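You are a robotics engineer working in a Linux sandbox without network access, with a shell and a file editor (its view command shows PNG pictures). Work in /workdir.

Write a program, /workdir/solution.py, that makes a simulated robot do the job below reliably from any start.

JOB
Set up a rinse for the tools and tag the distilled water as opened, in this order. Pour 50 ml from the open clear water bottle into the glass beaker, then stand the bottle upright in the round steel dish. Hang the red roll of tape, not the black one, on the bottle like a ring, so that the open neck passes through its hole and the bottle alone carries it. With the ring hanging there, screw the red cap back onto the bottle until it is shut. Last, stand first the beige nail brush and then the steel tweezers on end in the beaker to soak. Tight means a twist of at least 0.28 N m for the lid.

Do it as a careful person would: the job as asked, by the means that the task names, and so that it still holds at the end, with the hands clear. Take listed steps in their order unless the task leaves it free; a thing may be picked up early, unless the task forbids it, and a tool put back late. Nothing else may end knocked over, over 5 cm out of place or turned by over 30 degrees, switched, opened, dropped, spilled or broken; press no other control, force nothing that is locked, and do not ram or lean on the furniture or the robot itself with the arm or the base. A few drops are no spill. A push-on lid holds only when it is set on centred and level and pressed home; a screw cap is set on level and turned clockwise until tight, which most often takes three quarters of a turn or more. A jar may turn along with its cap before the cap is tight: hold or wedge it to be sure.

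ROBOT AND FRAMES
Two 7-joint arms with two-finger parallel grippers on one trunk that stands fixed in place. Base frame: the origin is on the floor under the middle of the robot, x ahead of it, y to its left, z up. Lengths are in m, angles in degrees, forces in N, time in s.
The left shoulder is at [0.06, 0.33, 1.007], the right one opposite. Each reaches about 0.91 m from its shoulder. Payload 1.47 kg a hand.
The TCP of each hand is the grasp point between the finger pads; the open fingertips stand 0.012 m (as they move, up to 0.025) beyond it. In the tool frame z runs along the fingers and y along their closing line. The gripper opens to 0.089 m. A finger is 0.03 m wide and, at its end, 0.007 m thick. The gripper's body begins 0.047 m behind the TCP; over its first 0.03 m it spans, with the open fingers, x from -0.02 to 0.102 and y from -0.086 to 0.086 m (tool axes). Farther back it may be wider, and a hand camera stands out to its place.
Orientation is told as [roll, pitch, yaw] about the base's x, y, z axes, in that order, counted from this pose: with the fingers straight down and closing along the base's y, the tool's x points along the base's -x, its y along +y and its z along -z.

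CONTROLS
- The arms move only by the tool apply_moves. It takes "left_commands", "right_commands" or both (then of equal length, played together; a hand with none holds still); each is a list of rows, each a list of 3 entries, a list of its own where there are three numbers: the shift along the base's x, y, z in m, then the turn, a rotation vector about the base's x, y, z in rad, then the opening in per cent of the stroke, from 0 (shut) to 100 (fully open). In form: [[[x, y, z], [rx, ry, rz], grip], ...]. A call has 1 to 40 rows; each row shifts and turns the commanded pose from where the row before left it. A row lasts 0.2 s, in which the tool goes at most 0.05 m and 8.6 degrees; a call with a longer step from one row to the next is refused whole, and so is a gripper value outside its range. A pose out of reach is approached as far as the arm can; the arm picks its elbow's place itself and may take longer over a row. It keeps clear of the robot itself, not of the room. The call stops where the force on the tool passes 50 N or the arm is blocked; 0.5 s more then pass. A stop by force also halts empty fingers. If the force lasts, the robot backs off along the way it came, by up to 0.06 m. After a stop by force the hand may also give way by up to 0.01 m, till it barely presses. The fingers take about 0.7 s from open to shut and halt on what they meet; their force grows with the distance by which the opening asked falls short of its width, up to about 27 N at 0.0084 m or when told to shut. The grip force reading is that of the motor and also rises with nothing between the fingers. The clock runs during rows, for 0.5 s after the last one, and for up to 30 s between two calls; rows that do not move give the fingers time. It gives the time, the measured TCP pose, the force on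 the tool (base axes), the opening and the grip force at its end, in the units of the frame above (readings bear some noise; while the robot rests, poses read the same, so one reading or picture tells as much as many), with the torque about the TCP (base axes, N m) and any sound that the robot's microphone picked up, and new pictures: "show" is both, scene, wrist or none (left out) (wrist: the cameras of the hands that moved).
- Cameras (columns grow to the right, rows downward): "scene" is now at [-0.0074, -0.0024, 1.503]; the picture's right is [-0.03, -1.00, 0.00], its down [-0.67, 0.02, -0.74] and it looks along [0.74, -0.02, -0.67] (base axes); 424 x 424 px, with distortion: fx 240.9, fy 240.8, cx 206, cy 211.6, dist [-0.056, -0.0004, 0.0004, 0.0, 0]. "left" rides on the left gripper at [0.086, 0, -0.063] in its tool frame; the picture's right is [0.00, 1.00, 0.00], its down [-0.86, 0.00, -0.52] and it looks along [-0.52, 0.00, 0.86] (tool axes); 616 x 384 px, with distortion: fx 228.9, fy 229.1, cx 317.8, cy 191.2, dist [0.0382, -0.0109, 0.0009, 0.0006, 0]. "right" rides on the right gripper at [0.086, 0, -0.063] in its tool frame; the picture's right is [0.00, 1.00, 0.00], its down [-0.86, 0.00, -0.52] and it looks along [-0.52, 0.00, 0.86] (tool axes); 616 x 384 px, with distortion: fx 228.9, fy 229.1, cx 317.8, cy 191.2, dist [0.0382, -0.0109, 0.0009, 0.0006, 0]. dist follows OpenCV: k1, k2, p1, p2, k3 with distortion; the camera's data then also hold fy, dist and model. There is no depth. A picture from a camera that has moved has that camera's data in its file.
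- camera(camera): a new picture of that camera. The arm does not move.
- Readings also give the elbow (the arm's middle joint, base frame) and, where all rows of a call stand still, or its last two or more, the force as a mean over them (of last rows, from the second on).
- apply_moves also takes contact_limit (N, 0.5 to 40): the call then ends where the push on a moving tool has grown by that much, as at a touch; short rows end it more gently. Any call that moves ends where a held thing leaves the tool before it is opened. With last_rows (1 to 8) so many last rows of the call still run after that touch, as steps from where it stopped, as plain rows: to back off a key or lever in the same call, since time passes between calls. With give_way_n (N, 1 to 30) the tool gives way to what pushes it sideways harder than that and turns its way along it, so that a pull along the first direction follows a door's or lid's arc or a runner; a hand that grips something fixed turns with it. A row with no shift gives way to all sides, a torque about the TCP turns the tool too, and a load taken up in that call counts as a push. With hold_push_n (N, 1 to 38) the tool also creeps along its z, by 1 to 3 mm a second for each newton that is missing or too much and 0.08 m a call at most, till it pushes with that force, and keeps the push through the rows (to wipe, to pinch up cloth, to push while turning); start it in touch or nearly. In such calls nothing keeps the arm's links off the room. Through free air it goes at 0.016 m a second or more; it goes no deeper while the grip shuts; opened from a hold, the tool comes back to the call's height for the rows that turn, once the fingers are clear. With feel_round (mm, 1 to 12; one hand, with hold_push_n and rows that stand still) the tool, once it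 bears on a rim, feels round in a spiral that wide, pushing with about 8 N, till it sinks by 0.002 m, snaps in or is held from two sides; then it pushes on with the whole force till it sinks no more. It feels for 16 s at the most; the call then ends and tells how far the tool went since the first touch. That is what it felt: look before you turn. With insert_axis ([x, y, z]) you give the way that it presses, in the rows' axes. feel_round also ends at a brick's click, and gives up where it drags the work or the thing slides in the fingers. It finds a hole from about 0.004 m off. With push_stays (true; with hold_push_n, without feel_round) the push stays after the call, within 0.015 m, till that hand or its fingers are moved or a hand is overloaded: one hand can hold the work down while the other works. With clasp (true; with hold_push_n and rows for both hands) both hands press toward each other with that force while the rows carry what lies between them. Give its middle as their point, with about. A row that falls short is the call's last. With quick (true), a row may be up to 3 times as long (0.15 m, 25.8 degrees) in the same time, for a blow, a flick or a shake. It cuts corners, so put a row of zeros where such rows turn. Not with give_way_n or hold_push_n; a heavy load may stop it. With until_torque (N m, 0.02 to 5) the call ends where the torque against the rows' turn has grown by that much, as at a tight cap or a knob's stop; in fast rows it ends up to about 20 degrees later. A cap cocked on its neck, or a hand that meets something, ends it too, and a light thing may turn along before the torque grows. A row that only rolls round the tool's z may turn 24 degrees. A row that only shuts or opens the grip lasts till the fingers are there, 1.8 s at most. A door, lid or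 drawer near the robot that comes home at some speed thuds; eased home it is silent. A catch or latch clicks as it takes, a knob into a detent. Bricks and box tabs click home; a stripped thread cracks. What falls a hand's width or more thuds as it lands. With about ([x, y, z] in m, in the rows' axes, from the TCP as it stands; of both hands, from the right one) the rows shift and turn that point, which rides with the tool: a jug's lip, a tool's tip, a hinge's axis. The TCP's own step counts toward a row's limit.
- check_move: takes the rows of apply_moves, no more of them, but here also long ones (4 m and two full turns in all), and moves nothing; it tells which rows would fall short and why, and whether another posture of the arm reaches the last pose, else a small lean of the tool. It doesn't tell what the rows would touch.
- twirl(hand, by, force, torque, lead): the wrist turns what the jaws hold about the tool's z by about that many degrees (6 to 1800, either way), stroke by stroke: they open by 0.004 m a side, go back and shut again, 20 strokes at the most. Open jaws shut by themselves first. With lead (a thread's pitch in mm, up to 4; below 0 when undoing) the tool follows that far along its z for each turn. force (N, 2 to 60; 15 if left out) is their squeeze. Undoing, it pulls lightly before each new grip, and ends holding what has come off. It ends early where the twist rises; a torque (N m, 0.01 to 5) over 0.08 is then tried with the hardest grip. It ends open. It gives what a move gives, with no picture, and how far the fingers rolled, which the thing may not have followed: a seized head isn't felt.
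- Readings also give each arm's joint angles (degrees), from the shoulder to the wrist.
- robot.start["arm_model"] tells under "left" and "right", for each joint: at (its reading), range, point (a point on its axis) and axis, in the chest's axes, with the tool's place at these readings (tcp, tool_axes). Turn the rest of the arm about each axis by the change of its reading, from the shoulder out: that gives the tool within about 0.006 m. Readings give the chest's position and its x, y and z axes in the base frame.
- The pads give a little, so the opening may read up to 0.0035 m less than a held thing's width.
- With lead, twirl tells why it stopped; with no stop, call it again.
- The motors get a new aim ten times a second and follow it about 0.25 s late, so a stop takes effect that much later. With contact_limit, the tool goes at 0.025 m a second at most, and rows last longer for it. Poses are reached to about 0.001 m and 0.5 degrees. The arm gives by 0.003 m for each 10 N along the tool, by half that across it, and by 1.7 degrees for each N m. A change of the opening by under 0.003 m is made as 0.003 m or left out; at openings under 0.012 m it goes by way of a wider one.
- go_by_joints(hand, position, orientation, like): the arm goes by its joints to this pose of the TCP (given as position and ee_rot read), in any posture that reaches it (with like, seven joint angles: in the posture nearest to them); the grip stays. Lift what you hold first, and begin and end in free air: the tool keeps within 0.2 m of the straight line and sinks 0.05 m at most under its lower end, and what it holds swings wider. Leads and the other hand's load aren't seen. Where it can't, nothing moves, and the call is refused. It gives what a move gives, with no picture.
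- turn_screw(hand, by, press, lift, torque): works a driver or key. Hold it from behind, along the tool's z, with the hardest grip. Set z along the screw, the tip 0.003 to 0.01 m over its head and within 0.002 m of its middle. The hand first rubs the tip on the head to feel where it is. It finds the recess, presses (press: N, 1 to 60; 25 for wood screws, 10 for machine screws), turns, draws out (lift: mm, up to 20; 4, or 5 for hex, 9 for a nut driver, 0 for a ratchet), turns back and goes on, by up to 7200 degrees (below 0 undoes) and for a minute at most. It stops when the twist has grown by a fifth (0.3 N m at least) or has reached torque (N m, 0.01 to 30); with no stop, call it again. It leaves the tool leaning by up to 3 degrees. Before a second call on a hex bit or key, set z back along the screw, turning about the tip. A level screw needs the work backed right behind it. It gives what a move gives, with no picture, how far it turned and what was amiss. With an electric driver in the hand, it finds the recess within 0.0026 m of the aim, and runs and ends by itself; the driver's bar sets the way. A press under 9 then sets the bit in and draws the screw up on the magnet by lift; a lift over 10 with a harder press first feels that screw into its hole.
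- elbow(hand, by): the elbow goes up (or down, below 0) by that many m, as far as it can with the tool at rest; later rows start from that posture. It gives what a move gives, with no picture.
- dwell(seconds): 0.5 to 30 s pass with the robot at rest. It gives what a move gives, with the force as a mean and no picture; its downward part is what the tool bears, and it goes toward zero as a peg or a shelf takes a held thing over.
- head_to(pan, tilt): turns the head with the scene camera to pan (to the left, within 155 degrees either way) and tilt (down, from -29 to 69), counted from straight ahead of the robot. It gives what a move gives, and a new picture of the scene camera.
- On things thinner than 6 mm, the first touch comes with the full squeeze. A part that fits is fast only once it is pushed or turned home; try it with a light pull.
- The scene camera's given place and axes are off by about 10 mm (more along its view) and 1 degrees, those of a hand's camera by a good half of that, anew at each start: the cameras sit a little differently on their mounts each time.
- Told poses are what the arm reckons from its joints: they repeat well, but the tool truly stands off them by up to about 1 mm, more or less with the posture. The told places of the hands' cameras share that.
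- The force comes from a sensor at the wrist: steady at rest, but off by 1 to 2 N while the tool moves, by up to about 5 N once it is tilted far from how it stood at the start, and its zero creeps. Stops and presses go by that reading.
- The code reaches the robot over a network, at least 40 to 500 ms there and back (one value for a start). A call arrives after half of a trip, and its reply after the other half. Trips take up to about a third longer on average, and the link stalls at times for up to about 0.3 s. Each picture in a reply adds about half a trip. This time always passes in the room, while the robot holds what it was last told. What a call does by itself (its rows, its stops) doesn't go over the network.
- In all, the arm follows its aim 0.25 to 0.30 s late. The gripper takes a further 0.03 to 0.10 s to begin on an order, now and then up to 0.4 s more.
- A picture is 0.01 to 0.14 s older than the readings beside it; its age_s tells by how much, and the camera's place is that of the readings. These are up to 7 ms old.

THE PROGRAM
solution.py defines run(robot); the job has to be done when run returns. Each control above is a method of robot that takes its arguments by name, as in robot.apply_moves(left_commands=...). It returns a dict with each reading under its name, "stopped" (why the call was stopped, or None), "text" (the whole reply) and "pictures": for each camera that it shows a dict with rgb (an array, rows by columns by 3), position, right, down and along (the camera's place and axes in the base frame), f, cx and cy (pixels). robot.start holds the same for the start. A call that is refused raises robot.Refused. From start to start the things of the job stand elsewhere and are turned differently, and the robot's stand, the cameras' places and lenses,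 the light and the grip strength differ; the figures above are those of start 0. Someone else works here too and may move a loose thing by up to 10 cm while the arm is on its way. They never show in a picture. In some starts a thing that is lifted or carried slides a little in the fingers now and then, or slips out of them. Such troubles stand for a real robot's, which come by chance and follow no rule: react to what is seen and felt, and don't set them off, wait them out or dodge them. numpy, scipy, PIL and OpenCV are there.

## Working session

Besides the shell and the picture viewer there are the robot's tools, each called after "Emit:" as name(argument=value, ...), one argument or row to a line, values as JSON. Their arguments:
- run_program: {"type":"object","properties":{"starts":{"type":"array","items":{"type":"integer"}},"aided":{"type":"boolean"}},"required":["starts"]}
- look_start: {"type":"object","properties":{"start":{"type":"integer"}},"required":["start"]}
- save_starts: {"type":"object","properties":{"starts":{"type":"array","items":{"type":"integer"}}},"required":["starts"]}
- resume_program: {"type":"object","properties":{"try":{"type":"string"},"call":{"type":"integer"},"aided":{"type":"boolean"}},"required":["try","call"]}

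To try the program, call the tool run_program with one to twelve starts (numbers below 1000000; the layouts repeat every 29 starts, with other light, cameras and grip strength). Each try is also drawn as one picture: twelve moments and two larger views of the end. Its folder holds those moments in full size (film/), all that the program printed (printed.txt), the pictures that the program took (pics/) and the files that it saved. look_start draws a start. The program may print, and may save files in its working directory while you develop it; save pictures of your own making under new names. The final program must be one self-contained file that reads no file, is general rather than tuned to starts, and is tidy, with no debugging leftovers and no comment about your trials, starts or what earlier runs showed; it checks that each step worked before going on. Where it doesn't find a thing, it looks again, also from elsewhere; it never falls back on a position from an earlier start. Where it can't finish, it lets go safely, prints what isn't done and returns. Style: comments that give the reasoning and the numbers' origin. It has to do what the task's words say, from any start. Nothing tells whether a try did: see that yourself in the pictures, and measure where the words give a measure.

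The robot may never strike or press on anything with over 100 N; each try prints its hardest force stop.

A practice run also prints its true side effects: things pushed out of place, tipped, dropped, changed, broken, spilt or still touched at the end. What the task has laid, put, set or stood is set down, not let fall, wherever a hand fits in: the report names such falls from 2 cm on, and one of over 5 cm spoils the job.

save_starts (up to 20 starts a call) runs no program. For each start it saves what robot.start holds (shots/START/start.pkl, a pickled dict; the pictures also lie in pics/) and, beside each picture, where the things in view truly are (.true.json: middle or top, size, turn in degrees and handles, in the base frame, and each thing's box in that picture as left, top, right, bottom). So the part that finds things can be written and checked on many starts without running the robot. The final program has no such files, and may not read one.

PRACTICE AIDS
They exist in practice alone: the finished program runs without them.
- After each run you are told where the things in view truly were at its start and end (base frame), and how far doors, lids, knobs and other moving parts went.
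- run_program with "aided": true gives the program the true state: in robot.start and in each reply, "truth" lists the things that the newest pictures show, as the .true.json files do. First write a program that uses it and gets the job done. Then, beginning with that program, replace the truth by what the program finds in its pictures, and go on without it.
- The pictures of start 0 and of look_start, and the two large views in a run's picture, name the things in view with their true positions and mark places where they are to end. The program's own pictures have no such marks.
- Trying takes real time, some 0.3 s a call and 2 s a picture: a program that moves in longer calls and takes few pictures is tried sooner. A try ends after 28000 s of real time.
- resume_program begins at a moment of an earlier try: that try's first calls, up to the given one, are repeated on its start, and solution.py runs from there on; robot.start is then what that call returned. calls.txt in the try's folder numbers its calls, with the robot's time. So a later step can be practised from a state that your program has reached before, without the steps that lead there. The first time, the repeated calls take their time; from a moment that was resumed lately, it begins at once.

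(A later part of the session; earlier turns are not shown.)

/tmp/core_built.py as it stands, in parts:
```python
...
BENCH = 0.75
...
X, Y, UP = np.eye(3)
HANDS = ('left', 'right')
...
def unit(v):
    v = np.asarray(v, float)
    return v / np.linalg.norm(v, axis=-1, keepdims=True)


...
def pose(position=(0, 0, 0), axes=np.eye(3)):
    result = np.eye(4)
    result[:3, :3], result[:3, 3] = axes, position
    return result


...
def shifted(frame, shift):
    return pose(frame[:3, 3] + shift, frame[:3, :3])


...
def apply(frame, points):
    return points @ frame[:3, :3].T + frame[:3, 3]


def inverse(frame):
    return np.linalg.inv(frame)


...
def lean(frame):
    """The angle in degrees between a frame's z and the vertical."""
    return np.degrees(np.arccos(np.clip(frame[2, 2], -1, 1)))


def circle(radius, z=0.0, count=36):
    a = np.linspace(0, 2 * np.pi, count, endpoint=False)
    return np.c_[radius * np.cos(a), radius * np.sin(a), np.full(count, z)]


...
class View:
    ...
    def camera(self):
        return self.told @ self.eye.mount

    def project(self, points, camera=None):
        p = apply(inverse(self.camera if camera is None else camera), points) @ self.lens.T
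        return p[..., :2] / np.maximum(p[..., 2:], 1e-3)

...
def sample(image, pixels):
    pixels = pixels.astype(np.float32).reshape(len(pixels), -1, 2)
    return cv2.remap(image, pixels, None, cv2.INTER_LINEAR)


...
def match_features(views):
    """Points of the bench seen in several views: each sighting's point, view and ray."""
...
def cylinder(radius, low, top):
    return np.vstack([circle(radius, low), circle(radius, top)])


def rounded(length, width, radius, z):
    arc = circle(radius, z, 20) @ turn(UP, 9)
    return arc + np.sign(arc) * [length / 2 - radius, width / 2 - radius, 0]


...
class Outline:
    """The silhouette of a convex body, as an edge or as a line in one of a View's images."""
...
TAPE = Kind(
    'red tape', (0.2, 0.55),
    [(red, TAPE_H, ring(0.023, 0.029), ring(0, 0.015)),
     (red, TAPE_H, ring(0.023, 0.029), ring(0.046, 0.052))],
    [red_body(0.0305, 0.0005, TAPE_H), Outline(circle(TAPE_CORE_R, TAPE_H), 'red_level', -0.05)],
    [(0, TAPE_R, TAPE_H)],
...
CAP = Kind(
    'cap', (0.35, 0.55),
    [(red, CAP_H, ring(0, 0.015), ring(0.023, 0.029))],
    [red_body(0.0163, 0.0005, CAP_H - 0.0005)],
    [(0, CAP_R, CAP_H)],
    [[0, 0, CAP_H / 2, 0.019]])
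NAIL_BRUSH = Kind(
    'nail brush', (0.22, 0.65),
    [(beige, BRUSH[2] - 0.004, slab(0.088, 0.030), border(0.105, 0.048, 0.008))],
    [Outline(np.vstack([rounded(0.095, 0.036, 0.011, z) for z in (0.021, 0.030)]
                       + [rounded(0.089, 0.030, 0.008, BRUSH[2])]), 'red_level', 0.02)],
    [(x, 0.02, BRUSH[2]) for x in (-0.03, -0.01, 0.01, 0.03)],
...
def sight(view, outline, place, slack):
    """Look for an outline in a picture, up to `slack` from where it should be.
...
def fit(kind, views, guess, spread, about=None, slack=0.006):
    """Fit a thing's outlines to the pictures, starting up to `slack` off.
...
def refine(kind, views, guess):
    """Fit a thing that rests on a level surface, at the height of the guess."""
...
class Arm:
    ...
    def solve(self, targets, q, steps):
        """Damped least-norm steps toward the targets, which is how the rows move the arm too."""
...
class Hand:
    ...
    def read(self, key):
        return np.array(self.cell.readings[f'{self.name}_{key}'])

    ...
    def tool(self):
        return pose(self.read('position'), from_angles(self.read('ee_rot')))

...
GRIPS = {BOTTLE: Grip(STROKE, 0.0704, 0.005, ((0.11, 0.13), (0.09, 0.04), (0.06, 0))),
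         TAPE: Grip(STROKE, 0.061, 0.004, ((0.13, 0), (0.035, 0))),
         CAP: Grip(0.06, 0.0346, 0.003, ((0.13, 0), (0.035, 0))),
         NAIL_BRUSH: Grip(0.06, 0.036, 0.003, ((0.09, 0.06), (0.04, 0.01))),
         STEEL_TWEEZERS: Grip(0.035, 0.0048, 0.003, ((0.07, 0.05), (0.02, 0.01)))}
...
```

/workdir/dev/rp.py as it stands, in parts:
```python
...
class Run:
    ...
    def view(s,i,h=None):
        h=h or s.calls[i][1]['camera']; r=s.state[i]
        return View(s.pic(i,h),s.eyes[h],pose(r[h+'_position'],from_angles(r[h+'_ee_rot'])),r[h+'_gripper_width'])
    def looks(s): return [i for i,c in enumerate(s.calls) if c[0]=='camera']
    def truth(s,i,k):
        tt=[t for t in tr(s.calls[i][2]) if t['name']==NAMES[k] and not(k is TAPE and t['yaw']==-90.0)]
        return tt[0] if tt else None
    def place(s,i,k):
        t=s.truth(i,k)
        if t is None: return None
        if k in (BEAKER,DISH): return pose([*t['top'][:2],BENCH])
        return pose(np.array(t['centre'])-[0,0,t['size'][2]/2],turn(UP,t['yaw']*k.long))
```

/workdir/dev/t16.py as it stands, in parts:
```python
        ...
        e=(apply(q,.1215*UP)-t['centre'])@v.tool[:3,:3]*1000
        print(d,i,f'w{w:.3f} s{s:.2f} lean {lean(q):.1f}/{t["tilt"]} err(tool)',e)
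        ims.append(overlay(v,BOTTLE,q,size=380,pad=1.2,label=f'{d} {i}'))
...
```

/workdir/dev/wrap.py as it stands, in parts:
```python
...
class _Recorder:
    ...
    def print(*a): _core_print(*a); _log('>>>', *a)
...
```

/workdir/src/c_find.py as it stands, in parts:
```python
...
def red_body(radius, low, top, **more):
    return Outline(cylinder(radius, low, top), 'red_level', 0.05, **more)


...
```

View /workdir/v/a.png

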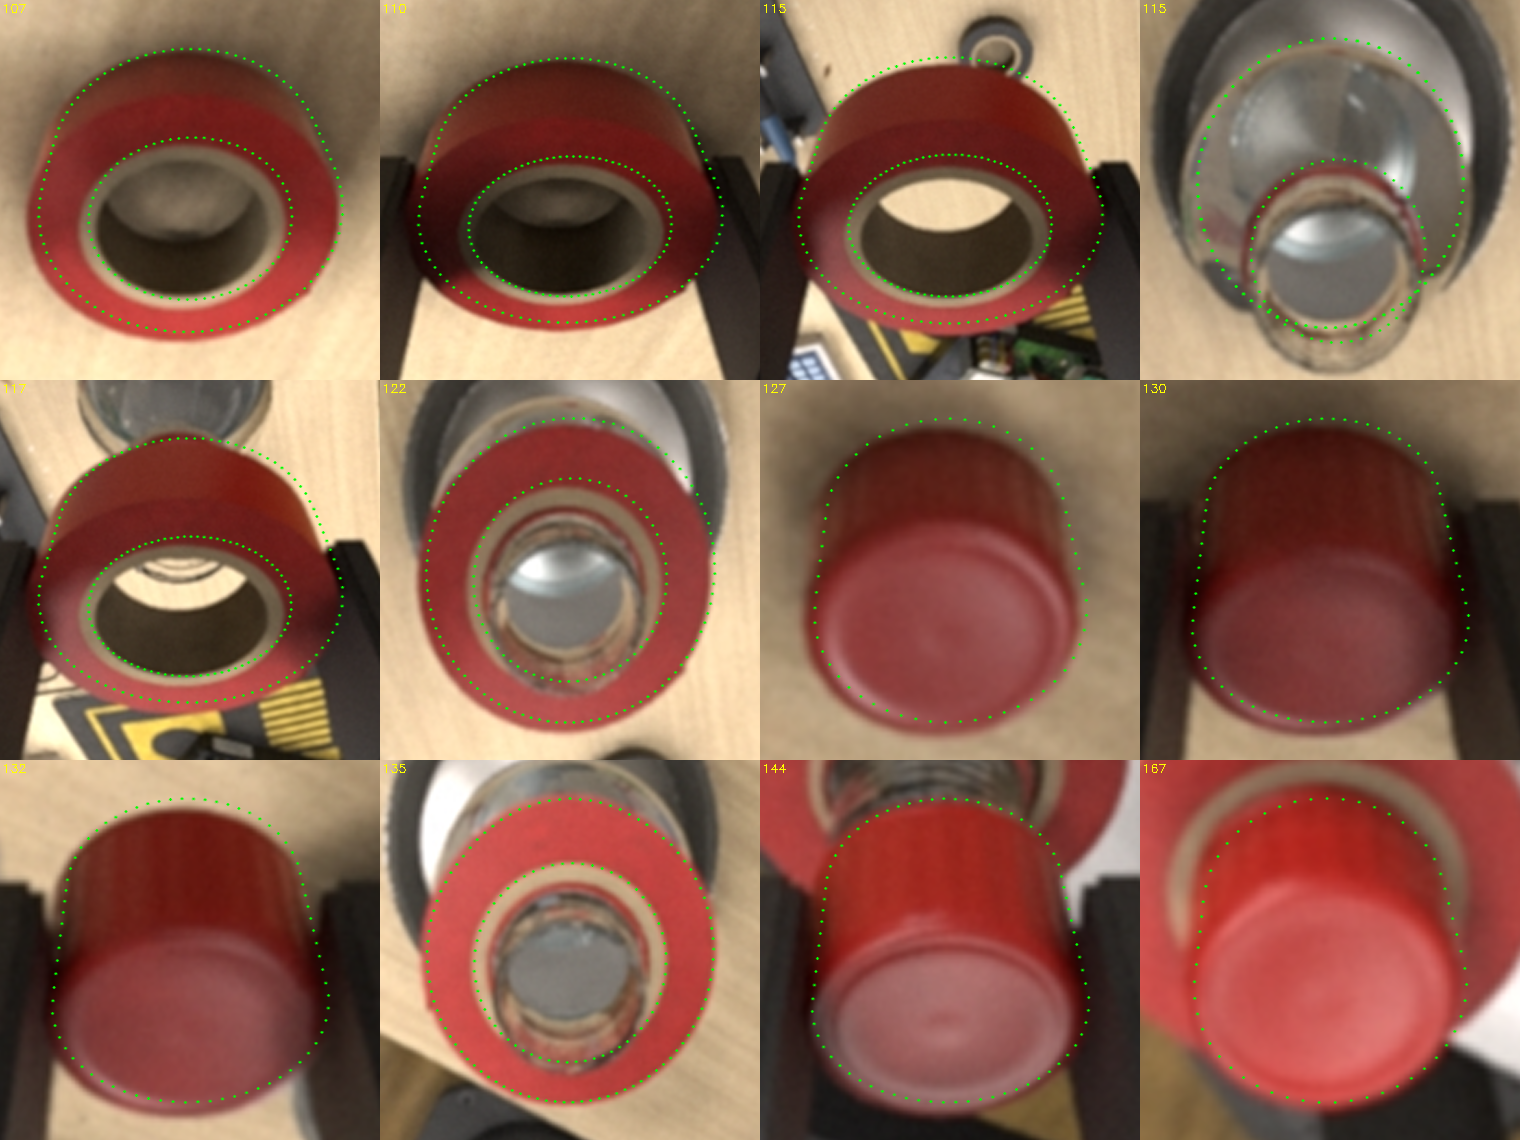

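```bash
cd /workdir/dev; export OMP_NUM_THREADS=1 OPENBLAS_NUM_THREADS=1
cat > t24.py <<'E'
from rp import *
from scipy.optimize import least_squares
def dist(poly,pts):
    a=poly; b=np.roll(poly,-1,0); n=unit(b-a)[:,::-1]*[1,-1]
    return ((pts[:,None]-a)*n).sum(2).max(1)
M={'tape':(TAPE,[.0305,.0005,.019,.0205],lambda p:[Outline(cylinder(p[0],p[1],p[2]),'red_level',.05),Outline(circle(p[3],p[2]),'red_level',-.05)]),
   'cap':(CAP,[.0170,.0005,.019,.0155,.017],lambda p:[Outline(np.vstack([circle(p[4],p[1]),circle(p[0],p[2]),circle(p[3],.022)]),'red_level',.05)]),
   'brush':(NAIL_BRUSH,[.095,.036,.011,.021,.030,.003],lambda p:[Outline(np.vstack([rounded(p[0],p[1],p[2],z) for z in (p[3],p[4])]+[rounded(p[0]-2*p[5],p[1]-2*p[5],p[2]-p[5],.034)]),'red_level',.02)])}
k,p,f=M[sys.argv[1]]; p=np.array(p); p0=p.copy(); data=[]
for d in sorted(glob.glob('/workdir/runs/01[1-9]_*')):
    r=Run(d)
    if 'truth' not in r.calls[1][2]: continue
    for i in r.looks():
        t=r.truth(i,k)
        if t is None or t['tilt']>1 or (k is CAP and 0.99<t['centre'][2]<1.01): continue
        v=r.view(i); P=r.place(i,k)
        if abs(P[2,3]-BENCH)<.0015: P[2,3]=BENCH
        if np.linalg.norm(v.camera[:3,3]-P[:3,3])<0.17 and sample(v.clear,v.project(apply(P,.01*UP[None])))[0,0]>.9 and (k is not NAIL_BRUSH or P[2,3]<.9): data.append([v,P,f'{d[-3:]}/{i}'])
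print(len(data))
for it in range(3):
    k.outlines=f(p); S=[]
    for e in data:
        e[1],s=fit(k,[e[0]],e[1],np.array([.01,.01,0,0,0,.05*k.long]))
        for j,o in enumerate(k.outlines):
            z=sight(e[0],o,e[1],0.002)
            if z: g=np.linalg.norm(z[2],axis=1)>.3; S.append((data.index(e) if 0 else [id(x) for x in data].index(id(e)),j,z[1][g]))
    n=len(p)
    def res(x):
        O=f(x[:n]); R=[]
        for m,j,tg in S:
            v,P,_=data[m]; px=v.project(apply(shifted(P,[*x[n+2*m:n+2*m+2],0]),O[j].body)); h=px[cv2.convexHull(px.astype(np.float32),returnPoints=False)[:,0]]
            R.append(dist(h,tg))
        return np.r_[np.concatenate(R),(x[:n]-p0)/.002]
    s=least_squares(res,np.r_[p,np.zeros(2*len(data))],loss='cauchy',f_scale=.7,x_scale=1e-3,max_nfev=8); p=s.x[:n]; print(p*1000,np.median(abs(s.fun)))
k.outlines=f(p)
for v,P,name in data:
    if v.width<GRIPS[k].width+.003:
        q,s=fit(k,[v],P,np.array([0.005, 0.001, 0.005, 0.01, 0.08, 0.01]),v.tool@pose(.012*UP)); mid=.01*UP
        print(name,f'{s:.2f} lean {lean(q):.1f}',(apply(q,mid)-apply(P,mid))@v.tool[:3,:3]*1000,'in tool',apply(inverse(v.tool)@q,mid)*1000)
E
python3 t24.py tape > /tmp/o1 & python3 t24.py cap; wait; cat /tmp/o1; python3 t24.py brush
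```

```text
24
[16.58 -0.06 19.52 16.21 17.51] 0.30338731010686937
[16.59 -0.46 20.48 15.92 17.59] 0.3155994681324832
[16.57 -0.39 20.45 15.97 17.57] 0.3124065365239687
205/149 1.00 lean 0.8 [ 0.85 -0.09 -0.97] in tool [-1.13  0.03 23.63]
205/151 1.00 lean 0.1 [ 0.28 -0.05 -0.28] in tool [-1.34  0.07 23.72]
205/163 0.88 lean 2.6 [ 0.79 -0.01 -0.69] in tool [-1.85  0.44 23.26]
206/135 0.89 lean 0.2 [-0.88 -0.08  1.05] in tool [-3.6   0.77 24.56]
206/137 1.00 lean 1.4 [-0.46 -0.03  0.66] in tool [-3.45  0.31 24.17]
206/140 0.96 lean 0.2 [-0.87 -0.13  1.02] in tool [-4.05  0.79 23.91]
206/147 0.98 lean 0.4 [-0.95 -0.13  1.13] in tool [-4.1   0.67 24.12]
206/149 0.89 lean 0.9 [-0.58 -0.06  0.73] in tool [-3.55  0.93 24.04]
207/130 0.96 lean 1.6 [-0.49 -0.01  0.55] in tool [-1.57  0.29 23.85]
207/132 1.00 lean 1.6 [-0.88 -0.05  1.  ] in tool [-2.22 -0.01 23.9 ]
207/144 0.90 lean 2.1 [ 0.89 -0.05 -0.8 ] in tool [ 0.19 -1.79 22.51]
207/152 1.00 lean 0.8 [ 0.57 -0.07 -0.57] in tool [ 0.92 -1.03 19.74]
207/159 1.00 lean 1.2 [ 0.76 -0.08 -0.79] in tool [ 1.18 -1.25 19.52]
207/161 0.83 lean 2.2 [ 0.41  0.04 -0.26] in tool [ 0.46 -1.73 19.65]
208/129 0.93 lean 1.1 [-0.84  0.03  1.05] in tool [-2.23  0.51 24.95]
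208/131 1.00 lean 1.8 [-0.45  0.01  0.66] in tool [-2.18  0.77 25.06]
208/134 1.00 lean 1.3 [ 0.94 -0.04 -0.93] in tool [-1.42 -0.5  23.24]
208/141 1.00 lean 1.7 [ 0.99  0.02 -0.94] in tool [-1.26 -0.15 23.03]
208/143 0.80 lean 0.9 [ 0.08 -0.    0.02] in tool [-1.71  0.21 23.38]
208/160 0.81 lean 0.8 [-0.16  0.05  0.22] in tool [-2.26 -0.18 23.8 ]
25
[31.34  0.47 19.96 20.8 ] 0.3482393187755062
[30.63  3.72 22.   20.24] 0.2613963301367339
[30.62  3.74 22.02 20.23] 0.2686157164343654
205/129 0.98 lean 0.3 [ 0.5  -0.07 -0.47] in tool [ 2.6  -0.09 15.03]
205/131 1.00 lean 0.3 [ 0.41 -0.06 -0.4 ] in tool [ 3.04 -0.05 15.19]
205/134 1.00 lean 0.5 [ 0.12  0.   -0.21] in tool [ 2.6  -0.4  14.66]
205/136 1.00 lean 0.3 [ 0.33 -0.06 -0.4 ] in tool [ 3.01 -0.02 15.06]
205/154 1.00 lean 0.9 [ 0.17 -0.07 -1.87] in tool [54.75 -0.5  99.63]
206/115 1.00 lean 0.3 [-0.37 -0.03  0.49] in tool [ 2.64  0.61 15.67]
206/117 1.00 lean 0.6 [-0.89 -0.13  1.08] in tool [ 2.49  0.55 20.16]
206/120 1.00 lean 0.6 [-0.15 -0.01  0.13] in tool [ 2.66  1.02 19.8 ]
206/122 0.97 lean 0.4 [-0.37 -0.05  0.4 ] in tool [ 2.61  1.   20.09]
206/149 0.72 lean 0.3 [-0.33  0.    0.74] in tool [ 1.63  1.57 69.54]
207/110 1.00 lean 0.2 [0.03 0.01 0.02] in tool [ 2.87 -1.2  16.32]
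207/112 1.00 lean 0.5 [-0.2   0.04  0.22] in tool [ 2.77 -0.78 17.71]
207/115 1.00 lean 0.2 [-0.36  0.03  0.41] in tool [ 2.47 -0.32 17.32]
207/117 0.95 lean 0.6 [-0.37  0.01  0.33] in tool [ 2.92 -0.64 17.61]
207/161 0.75 lean 0.3 [-0.1  -0.05  0.29] in tool [ 5.92 -1.37 65.69]
208/109 0.96 lean 0.2 [-0.48  0.02  0.59] in tool [ 1.74  0.33 16.78]
208/111 1.00 lean 0.3 [-0.31 -0.01  0.32] in tool [ 1.26 -0.13 17.12]
208/114 1.00 lean 0.4 [-1.1  -0.01  1.14] in tool [ 0.92  0.8  16.93]
208/116 0.95 lean 0.4 [-0.53 -0.04  0.52] in tool [ 0.85  0.56 17.11]
8
[92.76 35.2  12.36 16.23 32.6   0.13] 0.3414726258651588
[94.9  36.89 13.71 15.17 27.26  1.1 ] 0.3188492151554194
[94.54 36.55 13.51 15.   28.1   0.95] 0.32879456819048336
205/185 1.00 lean 0.1 [ 0.   -0.01 -0.02] in tool [22.1   1.27 45.79]
205/187 0.99 lean 0.2 [-0.1  -0.02  0.16] in tool [22.09  0.9  45.99]
206/168 0.98 lean 0.2 [-0.42 -0.03  0.38] in tool [-39.95  -0.17  23.06]
206/170 1.00 lean 0.2 [-0.25  0.04  0.25] in tool [-39.59  -0.42  22.64]
207/180 1.00 lean 0.1 [ 0.24 -0.04 -0.2 ] in tool [-39.66  -1.42  22.27]
207/182 0.98 lean 0.4 [ 1.77 -0.31 -1.34] in tool [-38.27  -2.21  21.36]
208/179 1.00 lean 0.2 [ 0.54 -0.2  -0.41] in tool [-40.6   -1.01  21.23]
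208/181 0.96 lean 0.4 [ 1.34 -0.04 -0.98] in tool [-40.05  -0.54  20.61]
```

```bash
cd /workdir/dev; export OMP_NUM_THREADS=1 OPENBLAS_NUM_THREADS=1
python3 - <<'E'
s=open('t24.py').read()
s=s.replace("print(len(data))","print(len(data)); true=[e[1].copy() for e in data]")
s=s.replace("return np.r_[np.concatenate(R),(x[:n]-p0)/.002]","return np.r_[np.concatenate(R),(x[:n]-p0)/.002,np.tile(x[n:]+np.concatenate([e[1][:2,3]-t[:2,3] for e,t in zip(data,true)]),12)/.003]")
s=s[:s.index("for v,P,name in data:")]+'''for (v,P,name),T in zip(data,true):
    mid=.01*UP
    if v.width<GRIPS[k].width+.003 and np.linalg.norm(v.tool[:3,3]-P[:3,3])<.06: q,s=fit(k,[v],P,np.array([0.005, 0.001, 0.005, 0.01, 0.08, 0.01]),v.tool@pose(.012*UP)); name+=' held'
    else: q,s=refine(k,[v],T)
    print(name,f'{s:.2f} lean {lean(q):.1f} d{np.linalg.norm(v.tool[:3,3]-P[:3,3]):.2f}',(apply(q,mid)-apply(T,mid))@v.tool[:3,:3]*1000)
'''
s=s.replace("<0.17 and","<0.22 and")
open('t24.py','w').write(s)
E
python3 t24.py tape > /tmp/o1 & python3 t24.py cap >/tmp/o2; wait; paste /tmp/o1 /tmp/o2; python3 t24.py brush
```

```text
50	24
[31.11  0.41 19.96 20.73] 0.30911575693883214	[16.42  0.81 18.97 16.76 17.3 ] 0.3191804319614942
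[30.98  0.55 20.36 20.65] 0.2953395848889888	[16.75  0.74 18.99 16.7  17.28] 0.31568719407056234
[30.96  0.6  20.42 20.64] 0.29513252378682764	[16.76  0.71 18.99 16.69 17.28] 0.3176249250932729
205/124 0.94 lean 0.0 d0.16 [-1.22 -0.57  0.  ]	205/146 0.99 lean 0.0 d0.07 [-1.66 -0.4  -0.01]
205/126 0.99 lean 0.0 d0.06 [-1.5  -0.17 -0.01]	205/149 held 1.00 lean 0.1 d0.03 [-1.56 -0.3  -1.  ]
205/129 held 0.97 lean 0.1 d0.03 [-1.4  -0.21 -0.93]	205/151 held 1.00 lean 0.5 d0.03 [-2.36 -0.38 -0.4 ]
205/131 held 1.00 lean 0.1 d0.03 [-1.16  0.2  -0.9 ]	205/163 held 0.88 lean 4.2 d0.03 [-1.44  0.19 -0.52]
205/134 held 1.00 lean 0.6 d0.02 [-1.3   0.24 -0.7 ]	206/132 0.98 lean 0.0 d0.07 [-0.58  0.23 -0.  ]
205/136 held 1.00 lean 0.4 d0.03 [-1.34 -0.02 -0.93]	206/135 held 0.87 lean 1.2 d0.03 [-2.13  0.22  0.99]
205/141 1.00 lean 0.0 d0.12 [-0.78  0.13  0.02]	206/137 held 1.00 lean 1.6 d0.03 [-2.32  0.62  0.41]
205/154 1.00 lean 0.0 d0.12 [-0.63  0.45  0.01]	206/140 held 0.98 lean 0.5 d0.03 [-2.35  0.93  0.76]
205/157 0.61 lean 0.0 d0.14 [-0.    0.45 -2.74]	206/147 held 1.00 lean 1.1 d0.03 [-1.86  0.58  0.97]
205/169 0.76 lean 0.0 d0.11 [-1.23  0.46  0.02]	206/149 held 0.89 lean 1.9 d0.03 [-1.36  1.01  0.69]
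205/172 0.44 lean 0.0 d0.13 [ -0.02  -0.14 -10.71]	207/127 1.00 lean 0.0 d0.07 [-1.92 -1.11 -0.  ]
206/112 0.99 lean 0.0 d0.06 [-0.97  0.05 -0.  ]	207/130 held 0.96 lean 0.4 d0.03 [-2.36 -0.93  0.48]
206/115 held 1.00 lean 0.1 d0.03 [-1.35  0.08  0.49]	207/132 held 1.00 lean 0.6 d0.03 [-3.03 -0.63  0.79]
206/117 held 1.00 lean 0.8 d0.03 [-1.38  0.67  1.04]	207/144 held 0.92 lean 3.4 d0.03 [-0.71 -0.87 -0.69]
206/120 held 1.00 lean 0.8 d0.03 [-1.28  1.    0.1 ]	207/152 held 1.00 lean 0.1 d0.03 [-0.38 -0.53 -0.72]
206/122 held 0.97 lean 0.5 d0.03 [-1.12  1.38  0.26]	207/159 held 1.00 lean 0.3 d0.03 [-0.13 -0.46 -0.9 ]
206/127 0.96 lean 0.0 d0.12 [-0.69  0.78  0.02]	207/161 held 0.83 lean 3.4 d0.03 [-0.9  -0.88 -0.18]
206/140 0.97 lean 0.0 d0.12 [-0.63  0.67 -0.01]	208/126 0.98 lean 0.0 d0.07 [-1.56  0.55  0.01]
206/143 0.38 lean 0.0 d0.13 [ -0.     2.85 -18.51]	208/129 held 0.91 lean 1.7 d0.03 [-2.84  0.76  0.85]
206/147 1.00 lean 0.0 d0.12 [-0.68  1.07 -0.01]	208/131 held 1.00 lean 1.9 d0.03 [-3.25  0.38  0.31]
206/149 0.72 lean 0.0 d0.08 [-0.52  1.12  0.01]	208/134 held 1.00 lean 2.0 d0.03 [-1.37 -0.15 -1.11]
206/155 0.77 lean 0.0 d0.11 [-1.18  0.62  0.01]	208/141 held 1.00 lean 2.1 d0.03 [-1.65  0.11 -1.2 ]
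206/158 0.31 lean 0.0 d0.13 [ -0.03   2.61 -18.25]	208/143 held 0.80 lean 1.5 d0.03 [-2.06  0.07 -0.27]
207/107 0.99 lean 0.0 d0.06 [-0.7  -1.66  0.  ]	208/160 held 0.81 lean 0.4 d0.03 [-3.13 -0.    0.17]
207/110 held 1.00 lean 0.1 d0.03 [-1.14 -1.9  -0.18]	
207/112 held 1.00 lean 0.6 d0.03 [-1.77 -1.22  0.02]	
207/115 held 1.00 lean 0.4 d0.03 [-2.04 -0.64  0.2 ]	
207/117 held 0.96 lean 0.7 d0.03 [-1.3  -1.69  0.06]	
207/122 0.96 lean 0.0 d0.12 [-1.6  -1.28  0.02]	
207/135 0.92 lean 0.0 d0.12 [ 0.18 -0.37 -0.01]	
207/138 0.63 lean 0.0 d0.14 [-0.   -1.22  0.37]	
207/159 1.00 lean 0.0 d0.12 [-0.36 -0.18 -0.01]	
207/161 0.74 lean 0.0 d0.08 [-0.69 -0.27  0.  ]	
207/167 0.75 lean 0.0 d0.11 [-0.27 -0.04 -0.  ]	
207/170 0.61 lean 0.0 d0.15 [-0.   -1.95  0.96]	
208/106 0.98 lean 0.0 d0.06 [-1.1   0.21  0.  ]	
208/109 held 0.95 lean 0.2 d0.03 [-1.9   0.27  0.71]	
208/111 held 1.00 lean 0.5 d0.03 [-2.3   0.02  0.27]	
208/114 held 1.00 lean 0.7 d0.03 [-2.48  0.63  1.15]	
208/116 held 0.96 lean 0.6 d0.03 [-2.2   0.16  0.37]	
208/121 0.93 lean 0.0 d0.12 [-1.21  1.06 -0.01]	
208/134 0.97 lean 0.0 d0.12 [-2.25  0.15 -0.04]	
208/137 0.32 lean 0.0 d0.13 [  0.    -3.57 -18.83]	
208/141 1.00 lean 0.0 d0.12 [-1.95 -0.13 -0.03]	
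208/143 0.77 lean 0.0 d0.08 [-2.09 -0.05 -0.05]	
208/151 1.00 lean 0.0 d0.12 [-2.08  0.14 -0.1 ]	
208/154 0.42 lean 0.0 d0.12 [  0.08  -5.11 -22.14]	
208/158 1.00 lean 0.0 d0.12 [-2.55  0.28 -0.12]	
208/160 0.79 lean 0.0 d0.08 [-2.83  0.11 -0.03]	
208/169 0.15 lean 0.0 d0.13 [  0.08  -0.59 -12.  ]	
12
[93.76 36.1  12.86 16.99 29.95  0.68] 0.36819785645442393
[94.08 36.25 13.21 15.98 29.57  0.77] 0.3693052764057432
[94.13 36.29 13.27 16.02 29.4   0.79] 0.3663970705008889
205/182 0.99 lean 0.0 d0.10 [-1.81  2.54 -1.52]
205/185 held 1.00 lean 0.1 d0.06 [-1.71  2.51 -1.47]
205/187 held 0.99 lean 0.6 d0.06 [-2.27  2.81 -1.53]
206/165 1.00 lean 0.0 d0.09 [-3.69 -1.83  0.33]
206/168 held 0.98 lean 0.3 d0.05 [-4.52 -1.87  0.88]
206/170 held 0.98 lean 0.3 d0.05 [-4.75 -0.92  0.79]
207/177 1.00 lean 0.0 d0.09 [-1.95 -3.38  0.18]
207/180 held 0.96 lean 0.6 d0.05 [-2.98 -2.65  0.32]
207/182 held 0.96 lean 0.2 d0.05 [-1.82 -3.45 -0.97]
208/176 1.00 lean 0.0 d0.09 [-3.48 -1.83  0.3 ]
208/179 held 1.00 lean 0.4 d0.05 [-5.09 -2.17  0.38]
208/181 held 0.95 lean 0.2 d0.05 [-4.23 -2.07 -0.28]
```

```bash
cd /workdir/dev; export OMP_NUM_THREADS=1 OPENBLAS_NUM_THREADS=1
cat > t25.py <<'E'
from rp import *
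def tri(V):
    point,seen,rays=match_features(V); cam=np.array([v.camera for v in V]); o=cam[seen,:3,3]; d=unit(np.einsum('nij,nj->ni',cam[seen,:3,:3],rays))
    A=np.eye(3)-d[:,:,None]*d[:,None]; P=[]
    for p in range(point.max()+1):
        g=point==p
        if g.sum()<3: continue
        x=np.linalg.solve(A[g].sum(0),(A[g]@o[g][...,None]).sum(0))[:,0]
        if np.linalg.norm((A[g]@(x-o[g])[...,None])[...,0],axis=1).max()<.0015: P.append(x)
    return np.array(P)
ms=[]
for d in sorted(glob.glob('/workdir/runs/01[0-9]_*')):
    r=Run(d); V=[r.view(i,h) for i in range(5) for h in HANDS]; P=tri(V); z=P[:,2]; g=abs(z-BENCH)<.005
    print(d[-12:],len(P),g.sum(),np.percentile(z[g]-BENCH,[10,25,50,75])*1000,np.histogram(z,np.arange(.745,.760,.001))[0],[ (r.eyes[h].mount[:3,3]*1000) for h in HANDS])
    for i,(n,a,rep) in enumerate(r.calls): pass
E
python3 t25.py; grep -h "touch" ../runs/011*/log.txt | grep STOP | grep -E "stand_bottle|hang_tape|screw_cap" | cut -c1-110
```

```text
010_start101 62 20 [-2.59 -1.65  1.77  3.42] [0 1 3 2 1 1 3 1 5 3 2 1 1 2 1] [array([ 8.24, -4.92,  3.45]), array([1.44, 3.3 , 1.09])]
010_start109 155 34 [-0.79  0.44  1.77  3.26] [0 0 1 2 4 6 5 6 4 6 4 7 3 1 4] [array([-2.27, -1.06,  3.89]), array([-0.86, -2.42, -4.51])]
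010_start113 83 27 [-0.11  0.79  2.15  2.78] [0 0 0 0 3 6 4 8 3 3 4 1 1 3 2] [array([ 4.  ,  1.12, -5.8 ]), array([-2.13, -1.17,  9.36])]
010_start116 130 21 [-1.05 -0.59  0.43  2.85] [0 0 1 3 4 5 1 3 2 2 6 3 4 3 0] [array([4.71, 6.06, 0.61]), array([-5.7 ,  0.56, 10.78])]
011_start205 73 19 [-2.53 -0.6   1.79  3.65] [1 1 1 1 3 1 2 1 6 2 1 2 1 4 2] [array([-5.37,  7.84, 19.47]), array([-2.16,  8.01, -2.98])]
011_start206 116 27 [-0.88 -0.28  1.26  3.1 ] [0 1 0 1 6 3 7 2 3 4 5 8 2 3 3] [array([ 4.03,  3.08, -3.  ]), array([ 3.18, -4.44, -2.35])]
011_start207 134 22 [-1.52 -0.8   1.44  3.38] [0 2 0 2 6 1 0 3 5 3 5 4 1 2 2] [array([-4.88,  2.14,  3.34]), array([-2.77,  2.05,  0.63])]
011_start208 112 23 [-2.04 -0.49  1.75  3.54] [0 2 1 1 4 2 2 3 5 3 6 5 2 0 1] [array([ 0.06,  1.2 , -5.66]), array([-0.15,  4.83, -2.1 ])]
115 156.8 stand_bottle/touch r (595.7,234.7,904.3) x^0.7 w70.7 F[-2.2,-3.6,-1.9] q[54,49,-19,90,147,59,-146] S
138 190.1 hang_tape/touch l (597.5,239.8,991.5) x^90.7 w60.7 F[-0.1,-0.3,0.4] q[52,20,-50,95,15,72,-91] STOP s
165 231.2 screw_cap/touch l (594.0,237.1,1025.9) x^87.6 w34.0 F[0.4,0.2,0.5] q[63,20,-63,94,17,75,28] STOP sto
101 133.9 stand_bottle/touch r (666.7,173.3,905.8) x^2.0 w69.3 F[-0.2,-0.4,0.0] q[56,51,-29,89,153,57,-141] ST
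124 163.4 hang_tape/touch l (662.5,171.4,995.8) x^90.7 w60.1 F[-0.4,-0.6,0.7] q[30,34,-25,67,14,82,-38] STOP s
151 200.3 screw_cap/touch l (662.4,172.3,1024.6) x^89.3 w34.3 F[-0.1,-0.4,0.8] q[30,33,-24,65,13,84,-37] STOP 
96 128.6 stand_bottle/touch r (581.5,283.9,907.5) x^0.2 w69.5 F[-0.1,0.3,-2.4] q[46,51,-3,82,145,50,-154] STOP
119 161.2 hang_tape/touch l (583.6,285.5,993.5) x^90.2 w62.0 F[-0.6,-0.3,0.4] q[60,18,-63,101,17,71,-112] STOP
146 200.2 screw_cap/touch l (579.9,280.4,1039.6) x^88.5 w34.5 F[-1.2,-0.4,1.2] q[72,29,-84,95,29,81,15] STOP s
163 221.7 screw_cap/touch l (580.4,282.1,1022.0) x^87.6 w34.5 F[-0.2,-0.4,0.6] q[73,24,-80,99,24,75,4] STOP st
95 138.8 stand_bottle/touch r (663.6,164.8,906.2) x^2.9 w69.3 F[-0.7,-4.7,1.7] q[53,51,-26,92,156,63,-146] STO
118 173.9 hang_tape/touch l (670.1,175.1,992.3) x^90.1 w61.5 F[-0.4,0.0,0.3] q[35,36,-33,68,19,80,-85] STOP st
145 213.9 screw_cap/touch l (664.2,173.6,1040.1) x^87.1 w34.5 F[-0.2,-0.3,0.3] q[43,36,-47,65,24,86,17] STOP s
162 236.6 screw_cap/touch l (665.5,176.8,1025.3) x^87.5 w34.5 F[0.5,-0.7,0.0] q[41,35,-42,68,22,83,2] STOP sto
```

```bash
cd /workdir; wc -l src/*; cat build.sh; ls; ls dev
```

```text
  135 src/a_base.py
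  275 src/b_camera.py
  324 src/c_find.py
  303 src/d_arm.py
  408 src/e_hand.py
  384 src/f_job.py
 1829 total
#!/bin/sh
# ./build.sh dev -> with the logging wrapper; ./build.sh -> the final program
cd /workdir; cat src/*.py > solution.py
[ "$1" = dev ] && cat dev/wrap.py >> solution.py
python3 -c "import ast;ast.parse(open('/workdir/solution.py').read())"; wc -l solution.py
build.sh
dev
pics
runs
shots
solution.py
src
start0
tab.py
v
all.sh
cal.py
cal2.pkl
calout.pkl
core.py
e1.py
e2.py
e3.py
e4.py
e5.py
e6.py
ed.py
fake.py
lg.sh
mont.py
rect.py
rp.py
t1.py
t10.py
t11.py
t12.py
t13.py
t14.py
t15.py
t16.py
t17.py
t18.py
t19.py
t2.py
t20.py
t21.py
t22.py
t23.py
t24.py
t25.py
t3.py
t4.py
t5.py
t6.py
t7.py
t8.py
t9.py
wrap.py
xlib.py
```

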